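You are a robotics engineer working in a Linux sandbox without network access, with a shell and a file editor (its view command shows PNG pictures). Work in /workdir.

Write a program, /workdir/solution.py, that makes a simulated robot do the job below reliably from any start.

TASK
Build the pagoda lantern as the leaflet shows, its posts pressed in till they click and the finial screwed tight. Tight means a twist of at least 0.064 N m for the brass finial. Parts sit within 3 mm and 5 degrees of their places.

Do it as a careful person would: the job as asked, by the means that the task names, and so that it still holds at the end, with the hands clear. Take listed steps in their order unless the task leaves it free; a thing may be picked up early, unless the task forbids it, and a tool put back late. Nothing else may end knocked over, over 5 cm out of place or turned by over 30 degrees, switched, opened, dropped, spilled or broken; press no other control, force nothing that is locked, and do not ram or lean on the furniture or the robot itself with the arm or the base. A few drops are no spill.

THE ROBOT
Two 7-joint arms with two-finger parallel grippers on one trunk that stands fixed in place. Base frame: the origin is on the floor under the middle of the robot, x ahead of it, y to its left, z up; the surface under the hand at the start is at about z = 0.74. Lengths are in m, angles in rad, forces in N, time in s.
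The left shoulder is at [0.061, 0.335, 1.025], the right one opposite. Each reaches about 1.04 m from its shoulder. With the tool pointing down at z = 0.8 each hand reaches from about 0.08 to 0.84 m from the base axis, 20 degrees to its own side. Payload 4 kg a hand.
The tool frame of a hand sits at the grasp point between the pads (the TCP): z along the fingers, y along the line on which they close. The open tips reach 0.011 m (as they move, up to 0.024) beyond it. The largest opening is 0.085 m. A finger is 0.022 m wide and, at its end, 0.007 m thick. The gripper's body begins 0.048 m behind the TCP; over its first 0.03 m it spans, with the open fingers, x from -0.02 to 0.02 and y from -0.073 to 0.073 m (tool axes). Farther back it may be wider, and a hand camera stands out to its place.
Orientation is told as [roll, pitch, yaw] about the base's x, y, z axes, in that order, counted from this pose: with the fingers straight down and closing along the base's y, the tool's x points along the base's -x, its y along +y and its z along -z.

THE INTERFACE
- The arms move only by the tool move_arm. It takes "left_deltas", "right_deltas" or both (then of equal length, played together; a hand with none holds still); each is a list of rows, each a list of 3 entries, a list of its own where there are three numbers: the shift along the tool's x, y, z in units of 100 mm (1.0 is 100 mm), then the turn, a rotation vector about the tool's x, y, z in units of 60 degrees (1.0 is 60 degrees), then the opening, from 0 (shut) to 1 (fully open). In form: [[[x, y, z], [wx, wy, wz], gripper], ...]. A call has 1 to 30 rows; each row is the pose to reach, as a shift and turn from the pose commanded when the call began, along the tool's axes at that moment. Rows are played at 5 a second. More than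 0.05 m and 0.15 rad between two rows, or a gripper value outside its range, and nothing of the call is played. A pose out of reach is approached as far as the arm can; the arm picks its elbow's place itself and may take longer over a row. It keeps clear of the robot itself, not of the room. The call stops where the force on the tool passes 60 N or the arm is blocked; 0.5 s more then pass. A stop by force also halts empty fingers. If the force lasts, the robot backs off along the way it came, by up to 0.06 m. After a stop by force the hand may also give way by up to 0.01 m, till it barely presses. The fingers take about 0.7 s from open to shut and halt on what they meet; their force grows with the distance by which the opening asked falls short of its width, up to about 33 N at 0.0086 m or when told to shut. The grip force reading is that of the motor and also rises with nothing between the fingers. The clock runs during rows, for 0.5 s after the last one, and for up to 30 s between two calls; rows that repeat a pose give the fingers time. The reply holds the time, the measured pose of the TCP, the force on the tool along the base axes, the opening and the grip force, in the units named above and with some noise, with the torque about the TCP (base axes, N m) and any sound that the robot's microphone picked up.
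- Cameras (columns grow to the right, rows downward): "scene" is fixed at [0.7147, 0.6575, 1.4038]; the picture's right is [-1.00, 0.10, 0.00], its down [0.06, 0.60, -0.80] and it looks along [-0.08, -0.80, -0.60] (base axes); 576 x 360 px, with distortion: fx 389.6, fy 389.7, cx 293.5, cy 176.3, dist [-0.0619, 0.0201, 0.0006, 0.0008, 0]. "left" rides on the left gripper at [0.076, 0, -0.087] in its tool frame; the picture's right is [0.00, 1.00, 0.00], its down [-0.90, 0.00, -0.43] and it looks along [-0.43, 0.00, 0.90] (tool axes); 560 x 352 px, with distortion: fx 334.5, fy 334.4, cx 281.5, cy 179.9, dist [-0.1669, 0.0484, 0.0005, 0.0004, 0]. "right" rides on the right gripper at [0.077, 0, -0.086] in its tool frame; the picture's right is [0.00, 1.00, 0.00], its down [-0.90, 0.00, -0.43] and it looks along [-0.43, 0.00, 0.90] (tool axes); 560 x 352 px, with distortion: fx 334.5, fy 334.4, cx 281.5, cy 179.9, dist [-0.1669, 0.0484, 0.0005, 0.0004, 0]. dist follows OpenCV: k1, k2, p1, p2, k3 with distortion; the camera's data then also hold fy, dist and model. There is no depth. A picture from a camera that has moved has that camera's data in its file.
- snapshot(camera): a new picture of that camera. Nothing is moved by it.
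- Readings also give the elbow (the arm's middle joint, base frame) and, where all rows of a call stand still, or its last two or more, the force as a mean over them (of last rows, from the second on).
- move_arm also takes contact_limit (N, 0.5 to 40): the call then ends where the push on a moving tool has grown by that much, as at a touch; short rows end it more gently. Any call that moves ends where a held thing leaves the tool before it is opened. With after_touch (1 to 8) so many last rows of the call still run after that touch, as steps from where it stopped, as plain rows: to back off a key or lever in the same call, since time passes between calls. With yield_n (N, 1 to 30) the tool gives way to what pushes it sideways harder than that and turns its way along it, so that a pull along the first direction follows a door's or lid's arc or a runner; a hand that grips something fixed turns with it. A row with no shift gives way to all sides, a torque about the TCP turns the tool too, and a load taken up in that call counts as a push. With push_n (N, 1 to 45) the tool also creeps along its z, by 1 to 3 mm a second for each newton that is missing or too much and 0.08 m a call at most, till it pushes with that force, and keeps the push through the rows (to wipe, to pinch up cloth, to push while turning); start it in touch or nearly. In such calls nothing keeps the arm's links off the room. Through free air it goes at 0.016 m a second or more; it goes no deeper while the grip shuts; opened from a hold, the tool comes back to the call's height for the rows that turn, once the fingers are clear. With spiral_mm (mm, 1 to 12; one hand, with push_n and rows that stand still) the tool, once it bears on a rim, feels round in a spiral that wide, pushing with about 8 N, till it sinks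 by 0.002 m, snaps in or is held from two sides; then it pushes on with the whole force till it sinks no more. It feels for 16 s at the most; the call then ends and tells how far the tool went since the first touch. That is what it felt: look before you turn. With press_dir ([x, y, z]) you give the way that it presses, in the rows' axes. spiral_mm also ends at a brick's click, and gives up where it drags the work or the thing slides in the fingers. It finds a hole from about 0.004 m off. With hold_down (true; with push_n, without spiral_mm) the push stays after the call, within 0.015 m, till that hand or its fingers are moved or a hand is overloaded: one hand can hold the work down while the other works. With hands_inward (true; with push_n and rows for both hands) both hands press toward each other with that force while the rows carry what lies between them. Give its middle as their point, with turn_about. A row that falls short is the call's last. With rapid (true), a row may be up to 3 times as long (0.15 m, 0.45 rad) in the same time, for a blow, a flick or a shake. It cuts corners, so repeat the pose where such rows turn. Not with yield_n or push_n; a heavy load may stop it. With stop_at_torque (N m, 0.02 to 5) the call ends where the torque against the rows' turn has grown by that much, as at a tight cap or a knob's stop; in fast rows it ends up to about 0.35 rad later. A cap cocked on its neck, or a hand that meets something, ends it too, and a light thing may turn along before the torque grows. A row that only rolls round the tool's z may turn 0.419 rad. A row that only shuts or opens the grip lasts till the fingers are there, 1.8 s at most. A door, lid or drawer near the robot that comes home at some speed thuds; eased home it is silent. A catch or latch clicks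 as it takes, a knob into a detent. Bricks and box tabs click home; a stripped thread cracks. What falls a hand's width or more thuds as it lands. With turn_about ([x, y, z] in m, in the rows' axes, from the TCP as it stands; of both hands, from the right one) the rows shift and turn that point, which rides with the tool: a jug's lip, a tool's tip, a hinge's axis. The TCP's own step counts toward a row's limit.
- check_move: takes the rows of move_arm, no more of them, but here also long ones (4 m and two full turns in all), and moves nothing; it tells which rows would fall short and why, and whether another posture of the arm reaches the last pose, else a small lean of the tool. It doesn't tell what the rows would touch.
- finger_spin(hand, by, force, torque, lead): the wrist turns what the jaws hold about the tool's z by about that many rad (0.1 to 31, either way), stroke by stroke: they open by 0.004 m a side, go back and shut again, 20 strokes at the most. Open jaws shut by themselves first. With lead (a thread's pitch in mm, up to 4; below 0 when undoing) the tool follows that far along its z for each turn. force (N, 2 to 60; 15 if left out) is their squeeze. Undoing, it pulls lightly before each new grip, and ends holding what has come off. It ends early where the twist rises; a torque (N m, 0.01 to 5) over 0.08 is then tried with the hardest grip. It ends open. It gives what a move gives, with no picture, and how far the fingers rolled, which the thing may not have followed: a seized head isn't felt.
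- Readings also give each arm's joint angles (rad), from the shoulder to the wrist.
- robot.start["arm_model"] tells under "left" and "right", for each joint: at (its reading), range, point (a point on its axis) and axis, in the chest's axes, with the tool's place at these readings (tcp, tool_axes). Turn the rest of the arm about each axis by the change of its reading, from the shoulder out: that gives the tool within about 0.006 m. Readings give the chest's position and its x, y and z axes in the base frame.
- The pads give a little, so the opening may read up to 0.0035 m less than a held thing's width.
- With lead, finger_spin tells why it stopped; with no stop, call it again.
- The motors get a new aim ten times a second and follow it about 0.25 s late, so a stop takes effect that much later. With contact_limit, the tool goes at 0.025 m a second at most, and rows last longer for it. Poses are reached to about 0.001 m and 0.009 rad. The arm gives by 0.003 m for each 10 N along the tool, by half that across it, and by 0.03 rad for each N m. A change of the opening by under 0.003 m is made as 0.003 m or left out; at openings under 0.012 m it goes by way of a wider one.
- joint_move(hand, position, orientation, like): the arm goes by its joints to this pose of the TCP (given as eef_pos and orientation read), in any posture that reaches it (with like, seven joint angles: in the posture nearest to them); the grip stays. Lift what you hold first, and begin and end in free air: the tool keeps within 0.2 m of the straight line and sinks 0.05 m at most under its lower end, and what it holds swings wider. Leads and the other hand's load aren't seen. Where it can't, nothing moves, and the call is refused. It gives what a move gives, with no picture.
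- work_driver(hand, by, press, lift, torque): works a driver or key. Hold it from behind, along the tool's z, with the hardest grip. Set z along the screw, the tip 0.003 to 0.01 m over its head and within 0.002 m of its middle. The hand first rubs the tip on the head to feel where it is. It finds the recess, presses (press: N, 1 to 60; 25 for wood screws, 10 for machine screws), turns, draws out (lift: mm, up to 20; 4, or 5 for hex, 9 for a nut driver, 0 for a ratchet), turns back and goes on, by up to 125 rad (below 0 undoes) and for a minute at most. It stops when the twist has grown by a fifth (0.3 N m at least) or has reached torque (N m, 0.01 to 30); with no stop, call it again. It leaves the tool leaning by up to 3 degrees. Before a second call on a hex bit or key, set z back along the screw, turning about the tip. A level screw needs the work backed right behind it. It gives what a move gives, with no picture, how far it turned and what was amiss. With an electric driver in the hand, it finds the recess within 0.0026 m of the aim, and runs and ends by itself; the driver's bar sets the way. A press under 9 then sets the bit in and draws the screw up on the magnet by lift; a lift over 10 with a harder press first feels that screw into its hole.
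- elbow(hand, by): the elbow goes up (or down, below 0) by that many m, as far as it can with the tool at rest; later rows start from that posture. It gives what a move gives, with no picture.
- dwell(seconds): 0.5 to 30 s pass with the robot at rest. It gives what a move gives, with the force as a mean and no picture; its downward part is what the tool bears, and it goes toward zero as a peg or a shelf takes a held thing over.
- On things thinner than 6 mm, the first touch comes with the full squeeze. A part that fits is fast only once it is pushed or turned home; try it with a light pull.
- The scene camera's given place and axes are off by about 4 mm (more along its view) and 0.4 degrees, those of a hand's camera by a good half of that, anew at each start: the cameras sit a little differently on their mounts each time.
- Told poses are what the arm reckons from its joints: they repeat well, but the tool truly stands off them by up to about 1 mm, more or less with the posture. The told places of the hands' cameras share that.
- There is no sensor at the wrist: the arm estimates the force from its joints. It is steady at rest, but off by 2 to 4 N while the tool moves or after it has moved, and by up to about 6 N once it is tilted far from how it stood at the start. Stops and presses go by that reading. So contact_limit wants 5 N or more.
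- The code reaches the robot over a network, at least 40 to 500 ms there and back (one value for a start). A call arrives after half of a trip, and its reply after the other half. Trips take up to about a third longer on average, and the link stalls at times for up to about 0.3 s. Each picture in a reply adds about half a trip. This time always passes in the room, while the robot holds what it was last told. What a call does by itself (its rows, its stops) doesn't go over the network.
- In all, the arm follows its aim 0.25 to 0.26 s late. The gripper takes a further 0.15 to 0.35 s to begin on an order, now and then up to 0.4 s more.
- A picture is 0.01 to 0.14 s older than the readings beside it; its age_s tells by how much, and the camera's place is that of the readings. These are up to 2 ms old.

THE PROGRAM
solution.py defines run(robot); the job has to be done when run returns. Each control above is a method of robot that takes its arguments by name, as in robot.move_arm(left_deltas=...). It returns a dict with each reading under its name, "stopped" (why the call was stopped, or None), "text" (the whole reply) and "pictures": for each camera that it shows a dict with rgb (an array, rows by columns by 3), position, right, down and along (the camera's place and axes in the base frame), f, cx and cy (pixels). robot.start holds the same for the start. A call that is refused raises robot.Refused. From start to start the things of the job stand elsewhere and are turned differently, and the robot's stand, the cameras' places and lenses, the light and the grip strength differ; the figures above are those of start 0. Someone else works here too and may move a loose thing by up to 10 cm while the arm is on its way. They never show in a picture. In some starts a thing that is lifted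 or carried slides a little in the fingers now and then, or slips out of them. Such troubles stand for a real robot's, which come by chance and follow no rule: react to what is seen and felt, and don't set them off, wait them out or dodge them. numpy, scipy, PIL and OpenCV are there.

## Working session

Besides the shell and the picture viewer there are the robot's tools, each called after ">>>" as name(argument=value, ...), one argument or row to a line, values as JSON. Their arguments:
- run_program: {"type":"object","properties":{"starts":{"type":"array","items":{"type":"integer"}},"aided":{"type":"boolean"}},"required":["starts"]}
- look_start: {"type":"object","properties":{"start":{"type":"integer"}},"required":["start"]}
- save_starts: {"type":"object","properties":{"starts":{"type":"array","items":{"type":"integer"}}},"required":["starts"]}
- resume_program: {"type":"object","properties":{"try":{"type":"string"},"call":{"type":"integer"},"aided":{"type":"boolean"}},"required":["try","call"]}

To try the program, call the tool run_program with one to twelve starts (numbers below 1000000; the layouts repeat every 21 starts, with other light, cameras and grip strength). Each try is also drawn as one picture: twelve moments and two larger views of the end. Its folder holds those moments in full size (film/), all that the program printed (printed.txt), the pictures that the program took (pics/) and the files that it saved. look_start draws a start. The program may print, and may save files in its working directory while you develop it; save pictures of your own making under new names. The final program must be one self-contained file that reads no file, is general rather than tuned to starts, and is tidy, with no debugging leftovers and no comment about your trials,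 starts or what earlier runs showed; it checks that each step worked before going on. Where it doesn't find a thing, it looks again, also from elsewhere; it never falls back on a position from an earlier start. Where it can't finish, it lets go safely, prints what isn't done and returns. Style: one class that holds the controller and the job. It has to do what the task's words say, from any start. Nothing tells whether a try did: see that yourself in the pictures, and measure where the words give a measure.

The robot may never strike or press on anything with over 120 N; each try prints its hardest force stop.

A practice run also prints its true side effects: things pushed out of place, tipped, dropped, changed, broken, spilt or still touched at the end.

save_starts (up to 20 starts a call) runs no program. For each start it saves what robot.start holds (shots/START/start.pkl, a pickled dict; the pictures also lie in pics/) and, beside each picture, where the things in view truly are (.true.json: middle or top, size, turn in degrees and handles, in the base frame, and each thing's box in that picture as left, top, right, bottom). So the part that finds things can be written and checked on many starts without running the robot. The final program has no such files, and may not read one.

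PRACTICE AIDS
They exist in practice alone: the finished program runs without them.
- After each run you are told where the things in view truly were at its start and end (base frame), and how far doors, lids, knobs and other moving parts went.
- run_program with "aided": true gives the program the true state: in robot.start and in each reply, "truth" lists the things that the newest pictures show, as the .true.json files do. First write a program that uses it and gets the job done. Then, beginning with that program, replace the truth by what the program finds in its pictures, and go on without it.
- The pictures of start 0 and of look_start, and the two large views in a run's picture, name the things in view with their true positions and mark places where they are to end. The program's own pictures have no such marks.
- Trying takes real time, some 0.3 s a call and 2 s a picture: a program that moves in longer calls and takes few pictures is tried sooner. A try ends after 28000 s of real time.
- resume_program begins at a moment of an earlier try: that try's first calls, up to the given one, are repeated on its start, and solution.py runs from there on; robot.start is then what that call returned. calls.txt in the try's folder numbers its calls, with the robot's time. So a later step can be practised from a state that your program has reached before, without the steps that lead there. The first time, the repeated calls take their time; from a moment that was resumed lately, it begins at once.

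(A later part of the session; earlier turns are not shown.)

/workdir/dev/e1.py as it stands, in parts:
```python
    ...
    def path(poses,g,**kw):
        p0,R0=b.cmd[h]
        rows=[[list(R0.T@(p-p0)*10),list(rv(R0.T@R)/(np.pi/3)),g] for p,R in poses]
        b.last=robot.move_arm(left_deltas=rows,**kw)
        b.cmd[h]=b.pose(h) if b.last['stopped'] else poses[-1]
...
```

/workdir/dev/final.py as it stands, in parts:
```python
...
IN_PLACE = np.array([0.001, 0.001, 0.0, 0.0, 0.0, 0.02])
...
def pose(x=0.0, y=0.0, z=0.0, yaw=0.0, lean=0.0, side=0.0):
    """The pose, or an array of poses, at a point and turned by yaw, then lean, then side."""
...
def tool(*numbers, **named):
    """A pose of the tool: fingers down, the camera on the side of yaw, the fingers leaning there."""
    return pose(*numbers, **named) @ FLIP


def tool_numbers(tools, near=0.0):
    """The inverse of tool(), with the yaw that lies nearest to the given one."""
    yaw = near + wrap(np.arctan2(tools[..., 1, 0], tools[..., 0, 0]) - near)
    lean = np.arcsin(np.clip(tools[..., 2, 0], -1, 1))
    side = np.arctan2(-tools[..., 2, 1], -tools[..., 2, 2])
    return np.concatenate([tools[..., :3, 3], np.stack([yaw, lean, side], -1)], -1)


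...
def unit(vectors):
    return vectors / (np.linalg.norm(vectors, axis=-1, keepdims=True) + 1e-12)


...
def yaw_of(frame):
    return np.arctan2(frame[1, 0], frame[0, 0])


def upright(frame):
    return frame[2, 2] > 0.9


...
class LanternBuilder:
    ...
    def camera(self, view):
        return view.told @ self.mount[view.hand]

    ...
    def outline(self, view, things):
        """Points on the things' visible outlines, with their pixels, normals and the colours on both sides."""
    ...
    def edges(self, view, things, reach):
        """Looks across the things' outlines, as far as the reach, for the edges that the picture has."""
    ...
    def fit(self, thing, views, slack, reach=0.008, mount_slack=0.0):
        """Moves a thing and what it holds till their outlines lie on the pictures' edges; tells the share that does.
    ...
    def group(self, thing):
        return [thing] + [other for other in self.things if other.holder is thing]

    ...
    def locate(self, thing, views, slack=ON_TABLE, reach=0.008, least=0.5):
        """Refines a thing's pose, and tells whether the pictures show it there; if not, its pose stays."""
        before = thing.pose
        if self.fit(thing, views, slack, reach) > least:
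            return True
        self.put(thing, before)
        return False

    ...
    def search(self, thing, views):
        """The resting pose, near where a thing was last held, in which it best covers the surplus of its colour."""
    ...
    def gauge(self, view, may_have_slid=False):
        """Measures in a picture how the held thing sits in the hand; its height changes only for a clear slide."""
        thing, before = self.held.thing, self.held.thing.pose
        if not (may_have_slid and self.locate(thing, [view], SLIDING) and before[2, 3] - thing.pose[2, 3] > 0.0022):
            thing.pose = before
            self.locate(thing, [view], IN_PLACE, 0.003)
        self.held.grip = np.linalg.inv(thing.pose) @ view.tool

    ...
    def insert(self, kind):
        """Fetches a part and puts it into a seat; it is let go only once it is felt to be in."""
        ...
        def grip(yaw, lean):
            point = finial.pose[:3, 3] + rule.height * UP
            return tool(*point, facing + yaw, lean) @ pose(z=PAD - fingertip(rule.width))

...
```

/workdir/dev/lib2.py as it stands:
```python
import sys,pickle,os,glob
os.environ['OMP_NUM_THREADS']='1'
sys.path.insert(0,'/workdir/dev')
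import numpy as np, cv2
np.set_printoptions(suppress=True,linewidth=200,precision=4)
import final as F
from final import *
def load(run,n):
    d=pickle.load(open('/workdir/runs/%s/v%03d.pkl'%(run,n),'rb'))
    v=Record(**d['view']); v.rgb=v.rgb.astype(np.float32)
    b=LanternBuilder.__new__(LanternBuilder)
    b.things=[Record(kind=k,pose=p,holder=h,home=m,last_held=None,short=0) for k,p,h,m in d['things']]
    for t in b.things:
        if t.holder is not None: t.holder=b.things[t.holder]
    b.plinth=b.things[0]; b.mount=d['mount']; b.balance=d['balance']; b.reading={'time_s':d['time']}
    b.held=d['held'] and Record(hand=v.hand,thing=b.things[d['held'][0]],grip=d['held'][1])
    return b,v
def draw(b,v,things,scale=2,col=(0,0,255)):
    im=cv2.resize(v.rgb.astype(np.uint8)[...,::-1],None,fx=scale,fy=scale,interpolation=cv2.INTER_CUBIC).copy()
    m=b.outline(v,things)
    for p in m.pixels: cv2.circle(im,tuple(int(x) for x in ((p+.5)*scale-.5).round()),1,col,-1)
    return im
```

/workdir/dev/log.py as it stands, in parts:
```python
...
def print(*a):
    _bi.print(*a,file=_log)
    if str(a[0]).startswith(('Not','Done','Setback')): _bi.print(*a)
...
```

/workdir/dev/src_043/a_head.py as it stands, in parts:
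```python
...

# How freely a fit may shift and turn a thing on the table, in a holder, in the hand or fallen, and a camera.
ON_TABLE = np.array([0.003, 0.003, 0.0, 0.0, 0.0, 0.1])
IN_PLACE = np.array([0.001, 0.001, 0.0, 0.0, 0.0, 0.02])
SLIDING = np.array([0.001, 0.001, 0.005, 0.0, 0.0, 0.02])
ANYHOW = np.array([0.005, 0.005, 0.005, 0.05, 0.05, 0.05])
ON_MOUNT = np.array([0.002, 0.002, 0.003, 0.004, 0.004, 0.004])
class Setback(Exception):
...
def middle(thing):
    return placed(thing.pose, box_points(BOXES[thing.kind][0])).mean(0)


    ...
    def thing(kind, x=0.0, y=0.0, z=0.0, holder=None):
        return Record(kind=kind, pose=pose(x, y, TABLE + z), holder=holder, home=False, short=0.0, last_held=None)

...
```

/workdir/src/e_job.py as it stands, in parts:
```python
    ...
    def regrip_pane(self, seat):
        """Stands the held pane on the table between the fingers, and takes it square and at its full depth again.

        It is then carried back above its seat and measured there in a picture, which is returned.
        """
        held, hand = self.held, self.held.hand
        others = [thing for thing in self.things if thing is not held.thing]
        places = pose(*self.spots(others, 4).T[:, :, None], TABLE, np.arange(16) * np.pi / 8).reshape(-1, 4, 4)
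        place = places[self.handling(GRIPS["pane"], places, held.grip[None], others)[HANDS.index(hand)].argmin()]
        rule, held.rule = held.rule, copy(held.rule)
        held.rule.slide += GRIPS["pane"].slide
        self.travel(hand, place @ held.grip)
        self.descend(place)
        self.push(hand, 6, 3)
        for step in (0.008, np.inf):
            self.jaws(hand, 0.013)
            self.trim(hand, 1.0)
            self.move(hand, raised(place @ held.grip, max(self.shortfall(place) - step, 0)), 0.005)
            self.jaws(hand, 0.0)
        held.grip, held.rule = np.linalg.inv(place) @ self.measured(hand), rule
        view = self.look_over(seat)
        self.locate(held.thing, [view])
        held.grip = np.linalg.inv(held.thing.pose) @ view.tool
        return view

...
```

```bash
cd /workdir; cat > dev/t_paneaim.py <<'E'
import sys,re; sys.path.insert(0,'/workdir/dev')
from lib2 import *
for run in sorted(d.split('/')[-1] for p in sys.argv[1:] for d in glob.glob('/workdir/runs/%s_start*'%p)):
    log=open('/workdir/runs/%s/log.txt'%run).read().split('\n')
    for i,l in enumerate(log):
        if ' lower pane' in l:
            j=i-1; ev=[]
            while 'fit v' not in log[j]: ev.append(log[j]); j-=1
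            n=int(re.search(r'fit v(\d+)',log[j]).group(1))
            d=pickle.load(open('/workdir/runs/%s/v%03d.pkl'%(run,n),'rb'))
            if not d['held']: continue
            g=d['held'][1]; inv=np.linalg.inv(g)
            first=[e for e in ev[::-1] if 'descend' in e][0].split('descend')[1]
            print(run[4:],'v%d'%n,d['view']['hand'][0],'h %.3f'%g[2,3],'lean %.2f'%tool_numbers(d['view']['tool'])[4],'yaw in hand %5.1f'%np.degrees(np.arcsin(inv[1,0]*np.sign(g[0,0]))),'tilt %5.1f'%np.degrees(inv[1,2]),'foot y %5.1f'%(inv[1,3]*1e3),'x %5.1f'%(g[0,3]*1e3),'|',first,'| pushes',sum(' push ' in e for e in ev),'end',l.split()[4])
E
python3 dev/t_paneaim.py 035 042
```

```text
start126 v39 r h 0.089 lean 0.51 yaw in hand  -0.0 tilt   0.1 foot y  -0.3 x  -6.5 |  short -0.6 off [-0.  -0.2] | pushes 0 end -0.6
start126 v43 l h 0.073 lean 0.20 yaw in hand  -1.2 tilt  -0.0 foot y   0.6 x  -3.6 |  short 103.8 off [1.5 0. ] | pushes 2 end 0.7
start126 v47 l h 0.073 lean 0.10 yaw in hand  -1.3 tilt   0.0 foot y   1.4 x  -1.7 |  short 105.5 off [-0.1  0.4] | pushes 2 end 0.8
start126 v61 l h 0.091 lean 0.20 yaw in hand   0.0 tilt   0.1 foot y  -0.5 x  -4.0 |  short -0.3 off [0.2 0.1] | pushes 0 end -0.3
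start127 v37 l h 0.074 lean 0.20 yaw in hand   0.1 tilt  -0.1 foot y  -0.1 x  -3.6 |  short -1.3 off [ 0.3 -0.7] | pushes 0 end -1.3
start127 v41 l h 0.073 lean -0.11 yaw in hand  -1.5 tilt  -0.0 foot y   1.6 x  -0.4 |  short 0.2 off [-0.1 -0.3] | pushes 0 end 0.2
start127 v45 l h 0.072 lean 0.19 yaw in hand   0.1 tilt   0.0 foot y   0.6 x  -3.7 |  short 1.0 off [ 0.1 -0.7] | pushes 0 end 1.0
start127 v49 l h 0.073 lean 0.10 yaw in hand   1.1 tilt  -0.0 foot y  -1.2 x  -2.3 |  short 0.2 off [0.5 0.5] | pushes 0 end 0.2
start128 v37 l h 0.090 lean 0.40 yaw in hand   0.1 tilt  -0.0 foot y   1.9 x  -6.0 |  short 65.4 off [-1.1  0.2] | pushes 0 end -0.5
start128 v41 l h 0.089 lean 0.29 yaw in hand   0.1 tilt  -0.1 foot y   0.4 x  -4.2 |  short 102.8 off [-0.3 -0.2] | pushes 2 end 0.3
start128 v45 l h 0.073 lean 0.09 yaw in hand  -1.0 tilt  -0.0 foot y   2.3 x  -1.7 |  short 103.4 off [ 0.9 -0.7] | pushes 2 end 0.4
start128 v49 l h 0.073 lean 0.10 yaw in hand  -1.0 tilt  -0.1 foot y   1.5 x  -1.8 |  short 0.1 off [ 0.4 -1.2] | pushes 0 end 0.1
start129 v37 l h 0.074 lean 0.10 yaw in hand   1.5 tilt   0.0 foot y  -0.9 x  -1.0 |  short 72.5 off [0.4 1. ] | pushes 0 end -0.2
start129 v41 l h 0.072 lean 0.10 yaw in hand   1.5 tilt   0.1 foot y  -0.8 x  -1.2 |  short 0.5 off [ 0.6 -0.1] | pushes 0 end 0.5
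start129 v45 l h 0.072 lean 0.10 yaw in hand   1.4 tilt  -0.1 foot y  -0.6 x  -2.1 |  short 104.4 off [ 0.1 -0.6] | pushes 2 end 2.3
start129 v49 l h 0.073 lean 0.10 yaw in hand   1.6 tilt   0.0 foot y  -1.4 x  -1.3 |  short 102.5 off [0.4 0.6] | pushes 2 end 0.5
start130 v41 l h 0.089 lean 0.40 yaw in hand  -0.1 tilt   0.0 foot y  -0.7 x  -5.3 |  short 0.1 off [0.1 0.2] | pushes 0 end 0.1
start130 v45 l h 0.088 lean 0.40 yaw in hand   0.0 tilt  -0.0 foot y   0.3 x  -4.5 |  short 1.0 off [-0.4 -0.3] | pushes 0 end 1.0
start130 v49 l h 0.073 lean 0.20 yaw in hand  -0.0 tilt   0.0 foot y  -0.7 x  -2.1 |  short 0.2 off [-0.2  0.2] | pushes 0 end 0.2
start130 v53 l h 0.073 lean 0.11 yaw in hand  -1.1 tilt  -0.0 foot y   0.7 x  -1.7 |  short 0.7 off [ 0.1 -0.2] | pushes 0 end 0.7
start131 v49 l h 0.090 lean 0.50 yaw in hand   1.6 tilt  -0.0 foot y  -1.1 x  -6.9 |  short -0.4 off [-0.2  0.1] | pushes 0 end -0.4
start131 v53 l h 0.089 lean 0.40 yaw in hand   1.7 tilt  -0.1 foot y  -0.2 x  -4.0 |  short 3.7 off [-0.5  0.4] | pushes 0 end 3.7
start131 v57 l h 0.074 lean 0.10 yaw in hand   1.3 tilt   0.2 foot y  -0.5 x  -3.3 |  short -0.3 off [ 0.7 -0.2] | pushes 0 end -0.3
start131 v61 l h 0.072 lean 0.20 yaw in hand   1.1 tilt   0.1 foot y   0.2 x  -2.7 |  short 0.0 off [-0.2  1. ] | pushes 0 end 0.0
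start132 v47 l h 0.073 lean 0.10 yaw in hand  -1.3 tilt   0.2 foot y  -0.3 x  -2.2 |  short 2.3 off [-1.3 -0.6] | pushes 0 end 2.3
start132 v51 l h 0.073 lean 0.09 yaw in hand  -1.3 tilt   0.2 foot y   0.4 x  -1.9 |  short 104.9 off [ 0.2 -0.3] | pushes 2 end 76.3
start132 v53 l h 0.073 lean 0.10 yaw in hand  -0.2 tilt   0.0 foot y  -0.6 x  -4.5 |  short 0.0 off [-0.3  0.2] | pushes 0 end 0.0
start132 v67 l h 0.072 lean 0.10 yaw in hand  -1.3 tilt  -0.1 foot y   0.7 x  -3.2 |  short 105.6 off [0.8 0.7] | pushes 2 end 80.6
start132 v69 l h 0.072 lean 0.09 yaw in hand  -0.1 tilt   0.2 foot y  -0.5 x  -4.0 |  short 3.7 off [ 0.1 -0.3] | pushes 0 end 3.7
start132 v73 l h 0.073 lean 0.10 yaw in hand  -1.2 tilt   0.1 foot y   0.6 x  -2.6 |  short 6.6 off [ 0.6 -1.3] | pushes 0 end 6.6
start133 v35 l h 0.090 lean 0.29 yaw in hand   2.1 tilt   0.1 foot y  -0.2 x  -4.8 |  short 99.7 off [0.4 0.1] | pushes 2 end 0.1
start133 v39 l h 0.072 lean 0.10 yaw in hand   1.4 tilt   0.1 foot y   0.2 x  -3.9 |  short 1.3 off [ 0.2 -0.9] | pushes 0 end 1.3
start133 v43 l h 0.073 lean 0.10 yaw in hand   1.6 tilt  -0.1 foot y  -0.5 x  -3.1 |  short 0.4 off [1.2 0.6] | pushes 0 end 0.4
start133 v47 l h 0.073 lean 0.09 yaw in hand   1.5 tilt   0.0 foot y  -0.2 x  -3.2 |  short 0.5 off [0.6 0.8] | pushes 0 end 0.5
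start134 v40 r h 0.090 lean 0.50 yaw in hand  -1.6 tilt  -0.0 foot y   0.3 x   7.2 |  short -0.7 off [0.6 0.8] | pushes 0 end -0.7
start134 v44 r h 0.071 lean 0.30 yaw in hand  -0.2 tilt  -0.1 foot y  -0.7 x   4.4 |  short 0.1 off [ 0.1 -0.5] | pushes 0 end 0.1
start134 v48 l h 0.072 lean 0.30 yaw in hand  -0.0 tilt  -0.0 foot y  -0.5 x   4.7 |  short 0.4 off [ 0.5 -0.5] | pushes 0 end 0.4
start134 v52 l h 0.072 lean 0.30 yaw in hand   0.2 tilt   0.0 foot y  -0.4 x   4.9 |  short 0.1 off [ 0.2 -0.4] | pushes 0 end 0.1
start135 v35 l h 0.072 lean 0.20 yaw in hand  -1.6 tilt  -0.1 foot y   0.5 x   1.4 |  short 1.4 off [-0.5  0.3] | pushes 0 end 1.4
start135 v39 l h 0.073 lean 0.10 yaw in hand   1.2 tilt  -0.0 foot y  -1.5 x   1.2 |  short -0.1 off [ 0.7 -0.6] | pushes 0 end -0.1
start135 v43 l h 0.073 lean 0.10 yaw in hand  -1.6 tilt  -0.0 foot y   0.6 x   1.8 |  short 104.9 off [0.3 0.2] | pushes 2 end 98.0
start135 v45 l h 0.073 lean 0.09 yaw in hand   0.0 tilt   0.1 foot y  -0.3 x   3.0 |  short 0.4 off [ 0.5 -0.5] | pushes 0 end 0.4
start135 v49 l h 0.072 lean 0.11 yaw in hand  -1.5 tilt  -0.0 foot y   0.5 x   1.3 |  short 57.8 off [-0.8 -0.7] | pushes 0 end 0.5
start136 v37 r h 0.073 lean 0.29 yaw in hand   1.3 tilt  -0.0 foot y  -0.1 x  -3.8 |  short -1.0 off [-0.7  0.2] | pushes 0 end -1.0
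start136 v41 l h 0.073 lean 0.20 yaw in hand  -0.1 tilt   0.1 foot y   0.5 x  -3.0 |  short 1.0 off [ 0.4 -0.2] | pushes 0 end 1.0
start136 v45 l h 0.073 lean 0.10 yaw in hand   3.4 tilt   0.0 foot y  -2.0 x   0.3 |  short 103.7 off [0.6 0.4] | pushes 2 end 1.0
start136 v59 r h 0.073 lean 0.10 yaw in hand  -0.1 tilt   0.1 foot y   0.2 x   1.2 |  short -0.0 off [0.2 0.7] | pushes 0 end -0.0
start136 v63 l h 0.073 lean 0.21 yaw in hand   0.0 tilt   0.1 foot y   0.4 x  -3.2 |  short 2.6 off [0.2 0.4] | pushes 0 end 2.6
start137 v35 l h 0.072 lean 0.29 yaw in hand   0.1 tilt  -0.2 foot y   0.4 x  -4.9 |  short -0.4 off [-0.  -0.3] | pushes 0 end -0.4
start137 v39 l h 0.072 lean 0.10 yaw in hand   1.4 tilt  -0.0 foot y  -0.8 x  -1.1 |  short 100.1 off [-0.5  0.6] | pushes 2 end 0.5
start137 v43 l h 0.073 lean 0.10 yaw in hand   0.1 tilt  -0.1 foot y   0.2 x  -2.5 |  short 1.1 off [-0.1 -0. ] | pushes 0 end 1.1
start137 v47 l h 0.072 lean 0.19 yaw in hand  -0.0 tilt  -0.0 foot y   0.2 x  -3.8 |  short 1.2 off [-0.1 -0.2] | pushes 0 end 1.2
start140 v63 l h 0.089 lean 0.40 yaw in hand   1.5 tilt   0.2 foot y  -1.2 x   4.7 |  short 2.8 off [0.6 0.2] | pushes 0 end 2.8
start140 v67 l h 0.073 lean 0.30 yaw in hand   1.0 tilt   0.0 foot y  -0.3 x   4.7 |  short -0.4 off [0.1 0.4] | pushes 0 end -0.4
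start147 v52 r h 0.088 lean 0.50 yaw in hand  -0.1 tilt   0.0 foot y  -0.5 x  -5.3 |  short 1.2 off [0.2 0.2] | pushes 0 end 1.2
start147 v56 l h 0.073 lean 0.30 yaw in hand   0.1 tilt   0.1 foot y  -0.5 x  -3.6 |  short 0.0 off [ 0.2 -0.6] | pushes 0 end 0.0
start147 v60 l h 0.073 lean 0.10 yaw in hand  -1.1 tilt  -0.0 foot y   1.8 x  -2.3 |  short 104.9 off [-0.1 -0.2] | pushes 2 end 0.4
start147 v64 l h 0.089 lean 0.20 yaw in hand   0.1 tilt  -0.1 foot y   0.1 x  -3.5 |  short -0.1 off [-0.1 -0. ] | pushes 0 end -0.1
```

```bash
cd /workdir; grep -n '"pane"' -A12 src/a2_shapes.py | head -40; cat > /tmp/t.py <<'E'
import sys; sys.path.insert(0,'/workdir/dev')
from lib2 import *
ims=[]
for run,n in (('035_start129',44),('035_start132',50),('035_start128',44),('035_start137',42),('035_start128',40),('035_start136',44)):
    b,v=load(run,n); t=b.held.thing
    g0=b.held.grip.copy()
    b.gauge(v)
    inv=np.linalg.inv(b.held.grip); print(run,n,np.degrees(np.arcsin(inv[1,0])),inv[1,3]*1e3,np.linalg.inv(g0)[1,3])
    m=b.edges(v,[t],0.003)
    s=4; im=cv2.resize(v.rgb.astype(np.uint8)[...,::-1],None,fx=s,fy=s,interpolation=cv2.INTER_CUBIC).copy()
    for p in b.outline(v,[t]).pixels: cv2.circle(im,tuple(int(x) for x in ((p+.5)*s-.5).round()),2,(0,0,255),-1)
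    for p in m.pixels[m.found]: cv2.circle(im,tuple(int(x) for x in ((p+.5)*s-.5).round()),2,(0,255,0),-1)
    ims.append(im[70*s:,248*s:318*s])
cv2.imwrite('/workdir/view/pfit.png',np.hstack(ims))
E
python3 /tmp/t.py
```

```text
44:    "pane": [solid("white", np.vstack([slab(45.5, 1.6, 3.5, 90.5), slab(42, 1.6, 0, 94)]))],
45-    "roof": [solid("blue", np.vstack([slab(80, 80, 6, 14), slab(48, 48, 24, 24)]), False),
46-             solid("blue", np.vstack([slab(48, 48, 24, 24), slab(16, 16, 54, 54)]), False),
47-             solid("blue", slab(16, 16, 54, 80), False), solid("brass", lathed((2.9, 80), (2.9, 88), sides=12)),
48-             *fourfold("brass", *rods(1.5, (17, 17, 57.5), (32, 32, 41), (48, 48, 29), (64, 64, 24), (78, 78, 27)))],
49-    "finial": [solid("brass", lathed((11.9, 0), (11.9, 3), (8, 5.6), sides=20)),
50-               solid("brass", lathed((8, 3), (8, 14), sides=20)),
51-               solid("brass", lathed((8.3, 11), (10.5, 14), (12.5, 18), (13.3, 22), (12.7, 26), (10.2, 31), (5.8, 36),
52-                                     (0.9, 40), sides=24))],
53-    "post block": [solid("wood", slab(54.9, 54.9, 0, 22)), *fourfold("hole", slab(6, 6, 21, 22.02, 30, 30))],
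54-    "pane block": [solid("wood", slab(54.9, 94.9, 0, 26)),
55-                   *[solid("hole", slab(46.5, 1.8, 25, 26.02, 0, y)) for y in (-75, -25, 25, 75)]],
56-}
035_start129 44 1.3967366307609568 -1.1689731120371958 -9.102175734680671e-05
035_start132 50 -1.3617755912177634 0.9998208575031057 0.00017034988765775284
035_start128 44 -0.9437632997004705 1.3546088658478244 -0.0005519360318759079
035_start137 42 0.08679329891021385 0.4505933850561532 -0.00028392763241224405
035_start128 40 0.03752485072451811 0.6104816780216576 -1.1239568757621588e-05
035_start136 44 3.449105580926121 -2.0327963642006637 -0.0003974657039880826
```

View /workdir/view/pfit.png

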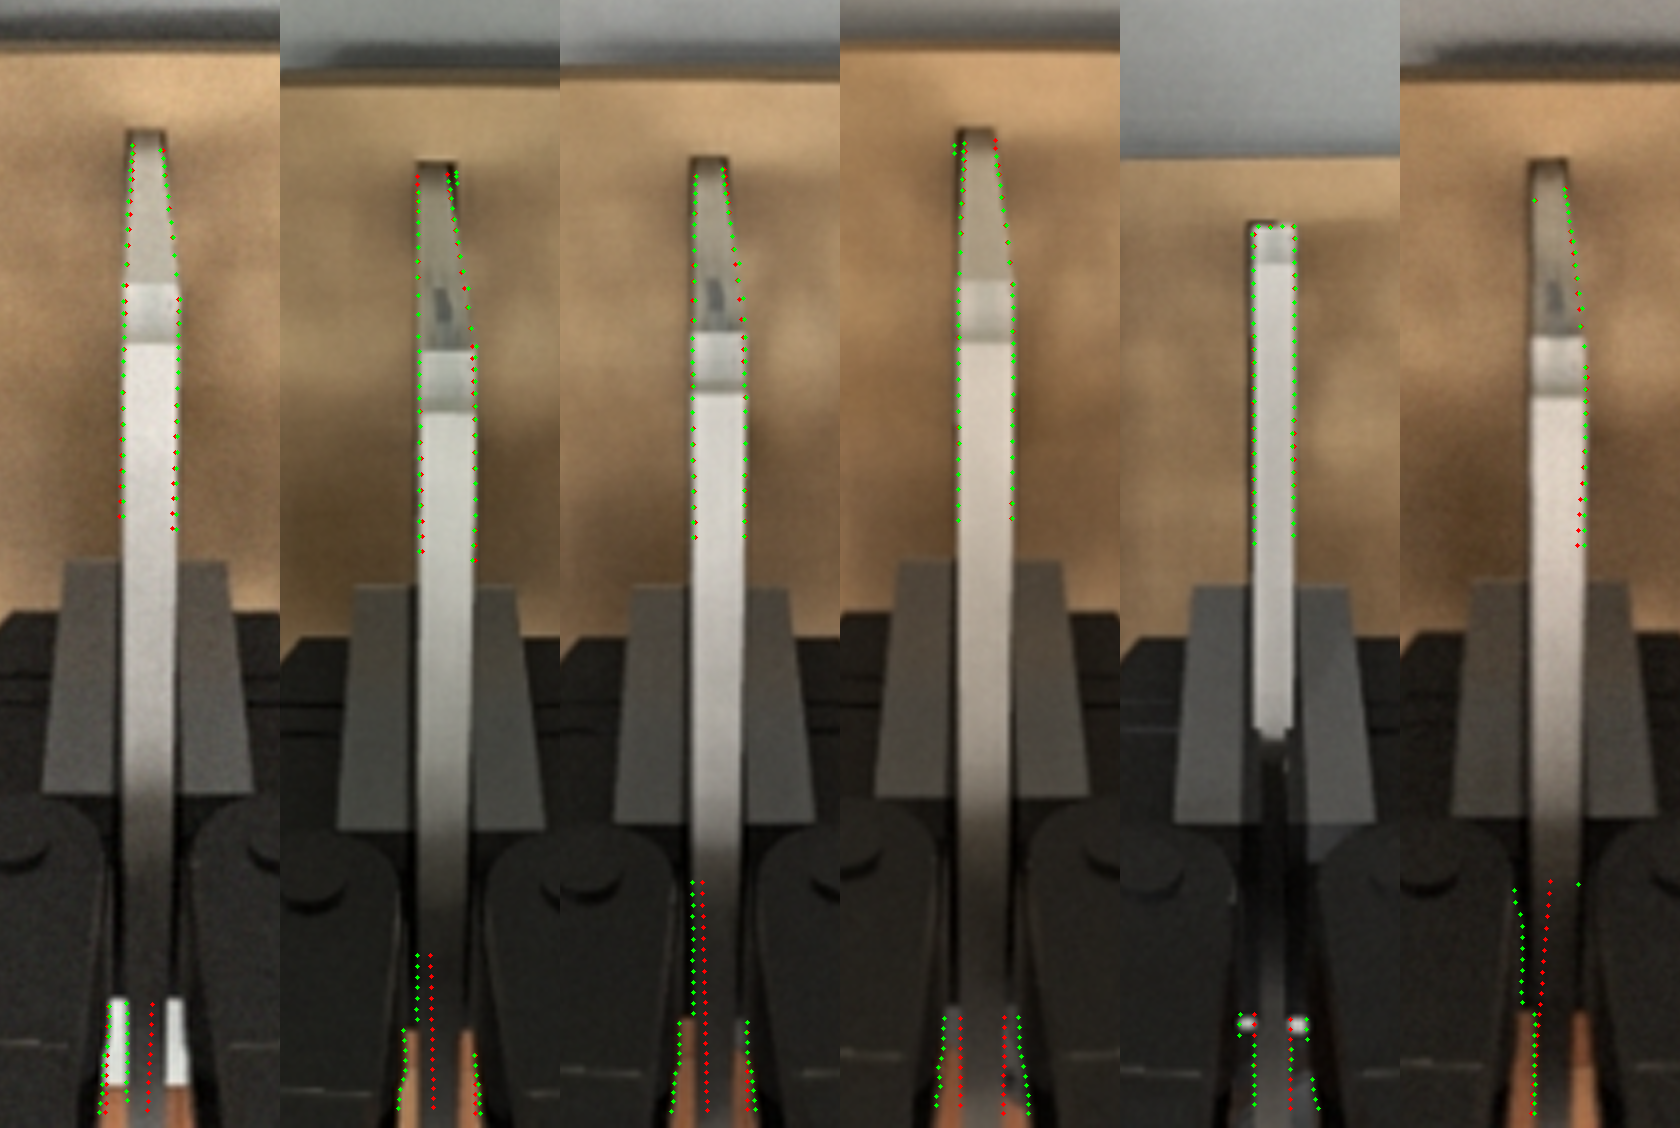

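```bash
cd /workdir; cat > dev/t_inhand.py <<'E'
import sys,re; sys.path.insert(0,'/workdir/dev')
from lib2 import *
from multiprocessing import Pool
NOTURN=np.array([0.001,0.001,0,0,0,0])
def job(run):
    out=[]
    log=open('/workdir/runs/%s/log.txt'%run).read().split('\n')
    for i,l in enumerate(log):
        m=re.search(r' take (pane|post|roof|plinth) \w+ True',l)
        if m and 'fit v' in log[i-1]:
            n=int(re.search(r'fit v(\d+)',log[i-1]).group(1))
            r=[]
            for slack in (IN_PLACE,NOTURN):
                b,v=load(run,n); t=b.held.thing
                if not upright(t.pose): break
                before=t.pose; q=b.fit(t,[v],slack,0.003)
                d=np.linalg.inv(before)@t.pose
                e=v.tool[:3,:3].T@(t.pose[:3,3]-before[:3,3]); h=unit(v.tool[:3,0]*[1,1,0])@(t.pose[:3,3]-before[:3,3])
                r+=[q,np.degrees(yaw_of(d)),h*1e3,e[1]*1e3,(np.linalg.inv(v.tool)@t.pose)[1,3]*1e3]
            else: out.append((t.kind,run,n,v.hand[0],r))
    return out
runs=sorted(d.split('/')[-1] for p in sys.argv[1:] for d in glob.glob('/workdir/runs/%s_start*'%p))
rows=[r for o in Pool(8).map(job,runs) for r in o]
for kind in ('pane','post','roof','plinth'):
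    rs=[r for r in rows if r[0]==kind]
    if not rs: continue
    a=np.array([r[4] for r in rs]); print(kind,len(a),'yaw rms %.2f max %.2f'%(np.sqrt((a[:,1]**2).mean()),abs(a[:,1]).max()),'q free %.2f/%.2f fixed %.2f/%.2f'%(a[:,0].mean(),a[:,0].min(),a[:,5].mean(),a[:,5].min()),'shift diff max',abs(a[:,2:4]-a[:,7:9]).max(0))
    if kind=='pane':
        for r in rs: print('  ',r[1][4:],r[2],r[3],'free q %.2f yaw %5.1f dx %5.1f dy %5.1f y %5.1f | fixed q %.2f %.0f dx %5.1f dy %5.1f y %5.1f'%tuple(r[4]))
E
python3 dev/t_inhand.py 035 042
```

```text
pane 58 yaw rms 1.17 max 3.43 q free 0.86/0.63 fixed 0.87/0.64 shift diff max [2.0768 2.4866]
   start126 38 r free q 0.99 yaw  -0.0 dx   0.0 dy   0.1 y  -0.0 | fixed q 0.99 0 dx  -0.0 dy   0.1 y  -0.0
   start126 42 l free q 0.72 yaw   1.2 dx   1.0 dy   0.8 y   0.4 | fixed q 0.68 -0 dx   1.0 dy   0.0 y  -0.4
   start126 46 l free q 0.72 yaw   1.3 dx   0.9 dy   1.0 y   1.0 | fixed q 0.64 0 dx   1.5 dy  -0.0 y   0.0
   start126 50 l free q 1.00 yaw  -0.1 dx  -0.1 dy  -0.3 y  -0.1 | fixed q 1.00 -0 dx  -0.1 dy  -0.2 y  -0.1
   start126 60 l free q 0.99 yaw  -0.1 dx   0.8 dy  -0.3 y  -0.4 | fixed q 0.99 0 dx   0.8 dy  -0.3 y  -0.3
   start127 36 l free q 0.88 yaw   0.1 dx   0.9 dy  -0.1 y  -0.4 | fixed q 0.87 0 dx   0.9 dy  -0.1 y  -0.4
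   start127 40 l free q 0.87 yaw   1.4 dx   1.0 dy   1.1 y   1.3 | fixed q 0.82 0 dx   1.2 dy  -0.0 y   0.2
   start127 44 l free q 0.84 yaw  -0.1 dx   0.5 dy  -0.2 y  -0.1 | fixed q 0.84 0 dx   0.5 dy  -0.1 y  -0.0
   start127 48 l free q 0.85 yaw  -1.2 dx   0.8 dy  -0.8 y  -0.9 | fixed q 0.76 -0 dx   0.8 dy   0.0 y  -0.1
   start128 36 l free q 0.96 yaw  -0.1 dx   0.3 dy   0.6 y   0.9 | fixed q 0.96 0 dx   0.3 dy   0.6 y   0.9
   start128 40 l free q 0.97 yaw  -0.1 dx   0.1 dy   0.6 y   0.6 | fixed q 0.97 -0 dx   0.1 dy   0.7 y   0.6
   start128 44 l free q 0.68 yaw   0.9 dx   0.3 dy   1.9 y   1.4 | fixed q 0.76 0 dx   0.3 dy   1.2 y   0.7
   start128 48 l free q 0.67 yaw   1.0 dx   1.0 dy   1.5 y   1.5 | fixed q 0.77 -0 dx   0.7 dy   0.8 y   0.8
   start129 36 l free q 0.81 yaw  -1.5 dx  -0.1 dy  -0.8 y  -0.7 | fixed q 0.84 0 dx   0.7 dy   0.2 y   0.3
   start129 40 l free q 0.83 yaw  -1.7 dx   0.4 dy  -0.7 y  -0.9 | fixed q 0.90 -0 dx   1.0 dy   0.5 y   0.3
   start129 44 l free q 0.80 yaw  -1.4 dx  -0.1 dy  -1.1 y  -1.2 | fixed q 0.84 -0 dx   0.4 dy  -0.1 y  -0.1
   start129 48 l free q 0.83 yaw  -1.6 dx   0.2 dy  -1.0 y  -0.9 | fixed q 0.90 0 dx   0.9 dy   0.2 y   0.3
   start130 40 l free q 1.00 yaw   0.1 dx   0.0 dy  -0.5 y  -0.1 | fixed q 1.00 -0 dx   0.0 dy  -0.5 y  -0.2
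   start130 44 l free q 1.00 yaw  -0.1 dx  -0.2 dy  -0.7 y  -0.5 | fixed q 1.00 0 dx  -0.2 dy  -0.7 y  -0.5
   start130 48 l free q 0.91 yaw   0.1 dx   0.6 dy  -0.4 y  -0.5 | fixed q 0.91 0 dx   0.6 dy  -0.4 y  -0.5
   start130 52 l free q 0.89 yaw   1.2 dx   0.3 dy   0.5 y   0.4 | fixed q 0.81 -0 dx  -0.0 dy  -0.3 y  -0.5
   start131 48 l free q 0.78 yaw  -1.6 dx   0.2 dy   0.0 y  -0.2 | fixed q 0.98 -0 dx   0.2 dy   0.9 y   0.7
   start131 52 l free q 0.72 yaw  -1.7 dx  -0.3 dy   0.2 y   0.2 | fixed q 0.91 0 dx  -0.3 dy   1.2 y   1.2
   start131 56 l free q 0.90 yaw  -1.2 dx   1.6 dy   0.1 y   0.3 | fixed q 0.77 -0 dx   0.8 dy   0.9 y   1.1
   start131 60 l free q 0.84 yaw  -1.1 dx  -0.5 dy   0.2 y   0.2 | fixed q 0.77 0 dx  -0.8 dy   0.9 y   1.0
   start132 46 l free q 0.81 yaw   1.3 dx   1.9 dy   0.7 y   0.9 | fixed q 0.81 0 dx   0.6 dy  -0.2 y   0.0
   start132 50 l free q 0.88 yaw   1.3 dx   1.4 dy   0.8 y   1.0 | fixed q 0.81 0 dx   0.7 dy  -0.0 y   0.2
   start132 56 l free q 0.86 yaw   1.2 dx   1.3 dy   0.8 y   0.8 | fixed q 0.81 -0 dx   0.3 dy  -0.0 y  -0.0
   start132 66 l free q 0.82 yaw   1.3 dx   1.6 dy   1.0 y   1.0 | fixed q 0.81 -0 dx   0.4 dy   0.1 y   0.1
   start132 72 l free q 0.83 yaw   1.2 dx   1.4 dy   0.9 y   0.5 | fixed q 0.81 0 dx   0.3 dy   0.1 y  -0.3
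   start133 34 l free q 0.76 yaw  -2.0 dx   0.1 dy  -0.5 y  -0.4 | fixed q 1.00 -0 dx   0.1 dy   0.7 y   0.8
   start133 38 l free q 0.76 yaw  -1.4 dx   2.3 dy   0.2 y  -0.3 | fixed q 0.73 -0 dx   1.3 dy   1.2 y   0.7
   start133 42 l free q 0.88 yaw  -1.6 dx   2.1 dy   0.1 y  -0.2 | fixed q 0.80 0 dx   1.2 dy   1.2 y   0.9
   start133 46 l free q 0.76 yaw  -1.5 dx   1.9 dy   0.3 y  -0.1 | fixed q 0.68 0 dx   0.8 dy   1.3 y   1.0
   start134 39 r free q 0.63 yaw   1.6 dx   0.0 dy   0.5 y   0.4 | fixed q 1.00 -0 dx   0.0 dy  -0.4 y  -0.4
   start134 43 r free q 1.00 yaw   0.1 dx  -0.1 dy  -0.7 y  -0.3 | fixed q 1.00 -0 dx  -0.1 dy  -0.8 y  -0.4
   start134 47 l free q 0.97 yaw  -0.1 dx   0.0 dy   0.1 y   0.3 | fixed q 0.99 0 dx   0.0 dy   0.2 y   0.4
   start134 51 l free q 0.99 yaw  -0.1 dx   0.2 dy   0.5 y   0.2 | fixed q 0.99 0 dx   0.2 dy   0.5 y   0.3
   start135 34 l free q 0.82 yaw   1.4 dx   0.4 dy   0.7 y   0.4 | fixed q 0.75 0 dx   1.0 dy  -0.2 y  -0.5
   start135 38 l free q 0.75 yaw  -1.2 dx   1.5 dy  -1.0 y  -1.1 | fixed q 0.74 -0 dx   1.5 dy  -0.1 y  -0.2
   start135 42 l free q 0.82 yaw   1.6 dx   0.8 dy   1.0 y   1.0 | fixed q 0.75 -0 dx   1.3 dy  -0.2 y  -0.2
   start135 48 l free q 0.81 yaw   1.5 dx   0.3 dy   0.7 y   0.9 | fixed q 0.76 0 dx   0.7 dy  -0.5 y  -0.3
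   start136 36 r free q 0.90 yaw  -1.2 dx  -0.1 dy  -0.8 y  -0.8 | fixed q 1.00 -0 dx  -0.1 dy  -0.0 y   0.0
   start136 40 l free q 0.92 yaw   0.1 dx   0.7 dy   0.8 y   0.6 | fixed q 0.92 -0 dx   0.8 dy   0.7 y   0.5
   start136 44 l free q 0.69 yaw  -3.4 dx  -1.4 dy  -1.6 y  -2.0 | fixed q 0.73 -0 dx   0.7 dy   0.9 y   0.5
   start136 58 r free q 1.00 yaw  -0.0 dx   0.3 dy   0.6 y   0.5 | fixed q 1.00 0 dx   0.3 dy   0.6 y   0.5
   start136 62 l free q 0.90 yaw  -0.0 dx   1.1 dy   0.3 y   0.2 | fixed q 0.90 0 dx   1.1 dy   0.3 y   0.2
   start137 34 l free q 1.00 yaw  -0.1 dx  -0.2 dy   0.7 y   0.4 | fixed q 1.00 -0 dx  -0.2 dy   0.8 y   0.5
   start137 38 l free q 0.80 yaw  -1.4 dx  -0.2 dy  -0.7 y  -0.5 | fixed q 0.76 0 dx   0.3 dy   0.4 y   0.6
   start137 42 l free q 0.79 yaw  -0.1 dx   0.7 dy   0.7 y   0.5 | fixed q 0.79 -0 dx   0.8 dy   0.8 y   0.5
   start137 46 l free q 0.99 yaw  -0.0 dx   1.1 dy   0.7 y   0.4 | fixed q 0.99 -0 dx   1.1 dy   0.7 y   0.4
   start140 62 l free q 0.81 yaw  -1.6 dx   0.5 dy  -0.5 y  -0.6 | fixed q 1.00 -0 dx   0.4 dy   0.5 y   0.3
   start140 66 l free q 0.97 yaw  -1.0 dx  -0.1 dy  -0.4 y  -0.2 | fixed q 1.00 0 dx  -0.1 dy   0.2 y   0.4
   start140 70 l free q 0.97 yaw  -1.1 dx   0.3 dy  -0.3 y  -0.5 | fixed q 1.00 0 dx  -0.0 dy   0.4 y   0.2
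   start147 51 r free q 0.82 yaw   0.1 dx   0.5 dy  -0.9 y  -0.6 | fixed q 0.97 0 dx   0.5 dy  -1.0 y  -0.7
   start147 55 l free q 0.97 yaw  -0.1 dx   0.1 dy  -0.4 y  -0.3 | fixed q 0.97 -0 dx   0.1 dy  -0.3 y  -0.3
   start147 59 l free q 0.83 yaw   1.1 dx   1.2 dy   0.9 y   0.4 | fixed q 0.77 0 dx   1.5 dy   0.1 y  -0.3
   start147 63 l free q 1.00 yaw  -0.2 dx   0.3 dy  -0.2 y  -0.0 | fixed q 1.00 0 dx   0.2 dy  -0.1 y   0.1
post 58 yaw rms 1.02 max 3.15 q free 0.85/0.50 fixed 0.82/0.45 shift diff max [0.2631 0.3619]
roof 13 yaw rms 0.17 max 0.35 q free 0.94/0.92 fixed 0.93/0.89 shift diff max [0.011  0.4954]
plinth 4 yaw rms 0.17 max 0.24 q free 0.81/0.67 fixed 0.78/0.66 shift diff max [0.0587 0.0871]
```

```bash
cd /workdir; cat dev/t_askew2.py; grep -n "IN_PLACE" src/*.py; for r in 035 042; do for d in runs/${r}_start*; do awk '/ take /{k=$3} / push /{p[k]++} / take .*True/{n[k]++} /Setback/{s=s"|"$0} END{for(k in n) printf "%s %d/%d ",k,p[k],n[k]; print s}' $d/log.txt; done; done
```

```text
from lib2 import *
from multiprocessing import Pool
def one(f):
    run,n=f.split('/')[-2],int(f[-7:-4])
    try: b,v=load(run,n)
    except Exception: return
    if not b.held or b.held.thing.kind!='pane' or v.tool[2,3]<0.93 or not getattr(v,'truth',None): return
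    p=b.held.thing; sq=p.pose; ts=[x for x in v.truth if x['name']=='fretwork pane']
    if not ts: return
    t=max(ts,key=lambda x:x['centre'][2]); dz=(middle(p)[2]-t['centre'][2])*1e3
    if t['centre'][2]<0.85: return
    q=b.fit(p,[v],IN_PLACE,0.003); tips=(b.held.grip@pose(z=fingertip(0.003)))[2,3]; qs=[]
    for side in (-0.3,-0.26,-0.2,-0.1,0,0.1,0.2,0.26,0.3):
        p.pose=sq@pose(z=tips+0.003,side=side)@pose(z=-0.094); qs.append(b.fit(p,[v],0.4*ANYHOW,0.005))
    return run,n,dz,t['tilt'],q,np.array(qs)
if __name__=='__main__':
    fs=[f for r in ('023','026','027','031','035','037','042') for f in sorted(glob.glob('/workdir/runs/%s_*/v*.pkl'%r)) if int(f[-7:-4])>35]
    with Pool(4) as p: R=[r for r in p.map(one,fs,20) if r]
    pickle.dump(R,open('/tmp/askew.pk','wb')); print(len(R))
    ok=[r for r in R if r[2]<12 and r[3]<4]
    print('normal q pct',np.percentile([r[4] for r in ok],[0,1,2,5,10,25,50]).round(2))
    print('normal best-q diff pct',np.percentile([r[5].max()-r[4] for r in ok],[50,90,95,98,99,100]).round(2))
    for r in R:
        if not(r[2]<12 and r[3]<4) or r[4]<0.52: print(r[0],r[1],'dz %.0f tilt %d q %.2f'%r[2:5],r[5].round(2))
src/a_head.py:86:IN_PLACE = np.array([0.001, 0.001, 0.0, 0.0, 0.0, 0.02])
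src/d2_find.py:80:        if thing.holder and not self.locate(thing, [view], IN_PLACE, 0.003, 0.4):
src/d2_find.py:140:        if self.locate(thing, views, IN_PLACE if thing.holder else ON_TABLE):
src/e_job.py:31:            self.locate(thing, [view], IN_PLACE, 0.003)
src/e_job.py:120:        if kind == "pane" and not self.locate(self.held.thing, [view], IN_PLACE, 0.003, 0.53):
src/e_job.py:142:        self.best_fit(post, swung, [view], IN_PLACE, 0.002)
finial 0/2 votive 0/2 roof 0/1 post 6/4 pane 4/5 |Setback: the pane slipped out of the fingers
finial 0/3 votive 0/1 roof 0/1 post 5/4 pane 0/4 
finial 0/3 votive 0/1 roof 0/1 post 11/4 pane 4/4 
finial 0/3 votive 0/1 roof 0/1 post 5/4 pane 5/4 
finial 0/2 plinth 0/2 votive 0/1 roof 0/1 post 6/4 pane 0/4 
finial 0/6 votive 0/1 roof 0/1 post 11/5 pane 1/4 |Setback: the post slipped out of the fingers|Setback: the finial slipped out of the fingers|Setback: the left hand was stopped on its way
finial 0/2 votive 0/1 roof 0/1 post 8/5 pane 9/5 |Setback: the post slipped out of the fingers|Setback: the pane slipped out of the fingers
finial 0/3 votive 0/1 roof 0/1 post 8/4 pane 2/4 
finial 0/2 plinth 0/1 votive 0/1 roof 0/1 post 7/4 pane 0/4 
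finial 0/3 votive 0/1 roof 0/1 post 9/4 pane 3/4 |Setback: the finial is no longer where it was
finial 0/2 votive 0/1 roof 0/1 post 10/4 pane 3/5 |Setback: the pane is not in its place
finial 0/3 votive 0/1 roof 0/1 post 9/4 pane 2/4 |Setback: the finial slipped out of the fingers
finial 0/1 plinth 0/1 votive 0/3 post 7/5 pane 1/3 |Setback: the post slipped out of the fingers|Setback: the plinth is no longer where it was|Setback: the pane slipped out of the fingers|Setback: the pane is not to be seen|Setback: the pane is not to be seen|Setback: the pane is not to be seen|Setback: the pane is not to be seen|Setback: the pane is not to be seen|Setback: the pane is not to be seen
finial 0/2 votive 0/2 roof 0/1 post 9/4 pane 2/4 |Setback: the votive slipped out of the fingers
```

```bash
cd /workdir; python3 - <<'E'
import re
def sub(f,a,b):
    s=open(f).read(); assert s.count(a)==1,(f,a,s.count(a)); open(f,'w').write(s.replace(a,b))
sub('src/a_head.py',"""# How freely a fit may shift and turn a thing on the table, in a holder, in the hand or fallen, and a camera.
ON_TABLE = np.array([0.003, 0.003, 0.0, 0.0, 0.0, 0.1])
IN_PLACE = np.array([0.001, 0.001, 0.0, 0.0, 0.0, 0.02])
""","""# How freely a fit may shift and turn a thing on the table, in a holder, in the hand or fallen, and a camera.
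ON_TABLE = np.array([0.003, 0.003, 0.0, 0.0, 0.0, 0.1])
IN_PLACE = np.array([0.001, 0.001, 0.0, 0.0, 0.0, 0.02])
FLAT_ON_PADS = np.array([0.001, 0.001, 0.0, 0.0, 0.0, 0.0])
""")
sub('src/e_job.py',"""            self.locate(thing, [view], IN_PLACE, 0.003)
        self.held.grip""","""            self.locate(thing, [view], FLAT_ON_PADS if thing.kind == "pane" else IN_PLACE, 0.003)
        self.held.grip""")
sub('src/e_job.py',"self.locate(held.thing, [view])\n","self.locate(held.thing, [view], 3 * FLAT_ON_PADS)\n")
E
dev/mk.sh; cat > dev/t_askew3.py <<'E'
import sys,re; sys.path.insert(0,'/workdir/dev')
from lib2 import *
from multiprocessing import Pool
def job(run):
    out=[]
    log=open('/workdir/runs/%s/log.txt'%run).read().split('\n')
    for i,l in enumerate(log):
        if re.search(r' take pane \w+ True',l) and 'fit v' in log[i-1]:
            n=int(re.search(r'fit v(\d+)',log[i-1]).group(1))
            try: b,v=load(run,n); b2,v2=load(run,n+1)
            except Exception: continue
            if not b2.held or not getattr(v2,'truth',None): continue
            b.gauge(v); p=b2.held.thing
            start=v2.told@np.linalg.inv(v.told)@b.held.thing.pose
            ts=[x for x in v2.truth if x['name']=='fretwork pane']
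            if not ts: continue
            t=max(ts,key=lambda x:x['centre'][2]); p.pose=start; dz=(middle(p)[2]-t['centre'][2])*1e3; qs=[]
            for slack in (IN_PLACE,FLAT_ON_PADS):
                p.pose=start; qs.append(b2.fit(p,[v2],slack,0.003))
            out.append((run,n,dz,t['tilt'],*qs,*(np.linalg.inv(start)@p.pose)[:2,3]*1e3))
    return out
runs=sorted(d.split('/')[-1] for p in sys.argv[1:] for d in glob.glob('/workdir/runs/%s_start*'%p) if os.path.exists(d+'/log.txt'))
R=[r for o in Pool(8).map(job,runs) for r in o]
ok=np.array([r[4:] for r in R if r[2]<12 and r[3]<4]); print(len(ok))
for k,name in enumerate(('free','fixed')): print(name,np.percentile(ok[:,k],[0,1,2,5,10,25,50]).round(2))
print('shift at aim, rms x y',np.sqrt((ok[:,2:]**2).mean(0)),abs(ok[:,2:]).max(0))
for r in R:
    if not(r[2]<12 and r[3]<4) or min(r[4:6])<0.58: print(r[0],r[1],'dz %.0f tilt %d free %.2f fixed %.2f'%r[2:6])
E
python3 dev/t_askew3.py 023 026 027 031 035 037 042; grep -h "lower post" runs/0{35,42}_start*/log.txt | awk '{printf "%s ", $5}'; echo; for d in runs/0{35,42}_start*; do awk '/ take /{k=$3; first=1} / descend /&&first&&k=="post"{printf "%s ", $4; first=0}' $d/log.txt; done
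```

```text
1489 solution.py
257
free [0.45 0.55 0.62 0.69 0.75 0.88 0.96]
fixed [0.63 0.7  0.72 0.77 0.82 0.9  0.96]
shift at aim, rms x y [0.5723 0.0525] [6.4866 0.274 ]
023_start14 44 dz 0 tilt 0 free 0.53 fixed 1.00
023_start14 56 dz 1 tilt 0 free 0.55 fixed 0.86
023_start15 36 dz -0 tilt 0 free 0.45 fixed 0.86
026_start54 58 dz 24 tilt 14 free 0.38 fixed 0.32
026_start65 54 dz 0 tilt 0 free 0.54 fixed 0.87
027_start68 34 dz 22 tilt 1 free 0.55 fixed 0.58
027_start70 40 dz 39 tilt 1 free 0.33 fixed 0.42
031_start86 46 dz 40 tilt 1 free 0.42 fixed 0.55
031_start91 41 dz 42 tilt 14 free 0.29 fixed 0.43
042_start140 70 dz 41 tilt 11 free 0.41 fixed 0.42
-1.2 0.2 -0.2 1.2 1.5 0.3 0.7 0.9 -0.1 0.4 0.5 0.6 0.2 -0.1 0.0 -0.1 -0.1 -0.0 -0.2 0.2 0.8 0.6 1.1 1.2 0.4 -1.5 0.5 0.9 3.1 1.5 0.8 -0.0 -1.0 -0.6 -0.1 0.7 0.7 1.1 -0.0 0.3 1.2 0.7 1.2 0.3 0.4 2.5 -1.9 0.1 3.0 0.3 -0.1 1.4 -0.4 0.0 0.1 1.1 
9.2 0.2 9.3 1.2 1.5 0.3 0.7 0.9 9.6 9.8 0.5 0.6 0.2 -0.1 0.0 -0.1 -0.1 -0.0 -0.2 0.2 0.8 10.0 12.0 13.9 0.4 10.5 0.5 10.2 12.9 1.5 0.8 -0.0 -1.0 9.2 9.4 10.0 0.7 1.1 9.1 9.5 1.2 9.2 1.2 10.0 0.4 6.4 9.0 9.2 3.0 0.3 -0.1 1.4 9.4 0.0 0.1 10.5 
```

```bash
cd /workdir; sed -i 's/self.locate(self.held.thing, \[view\], IN_PLACE, 0.003, 0.53)/self.locate(self.held.thing, [view], FLAT_ON_PADS, 0.003, 0.6)/' src/e_job.py; diff -r src dev/src_043; cp -r src dev/src_050; dev/mk.sh dev/log.py
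```

```text
diff -r src/a_head.py dev/src_043/a_head.py
87d86
< FLAT_ON_PADS = np.array([0.001, 0.001, 0.0, 0.0, 0.0, 0.0])
diff -r src/e_job.py dev/src_043/e_job.py
31c31
<             self.locate(thing, [view], FLAT_ON_PADS if thing.kind == "pane" else IN_PLACE, 0.003)
---
>             self.locate(thing, [view], IN_PLACE, 0.003)
120c120
<         if kind == "pane" and not self.locate(self.held.thing, [view], FLAT_ON_PADS, 0.003, 0.6):
---
>         if kind == "pane" and not self.locate(self.held.thing, [view], IN_PLACE, 0.003, 0.53):
166c166
<         self.locate(held.thing, [view], 3 * FLAT_ON_PADS)
---
>         self.locate(held.thing, [view])
1559 solution.py
```

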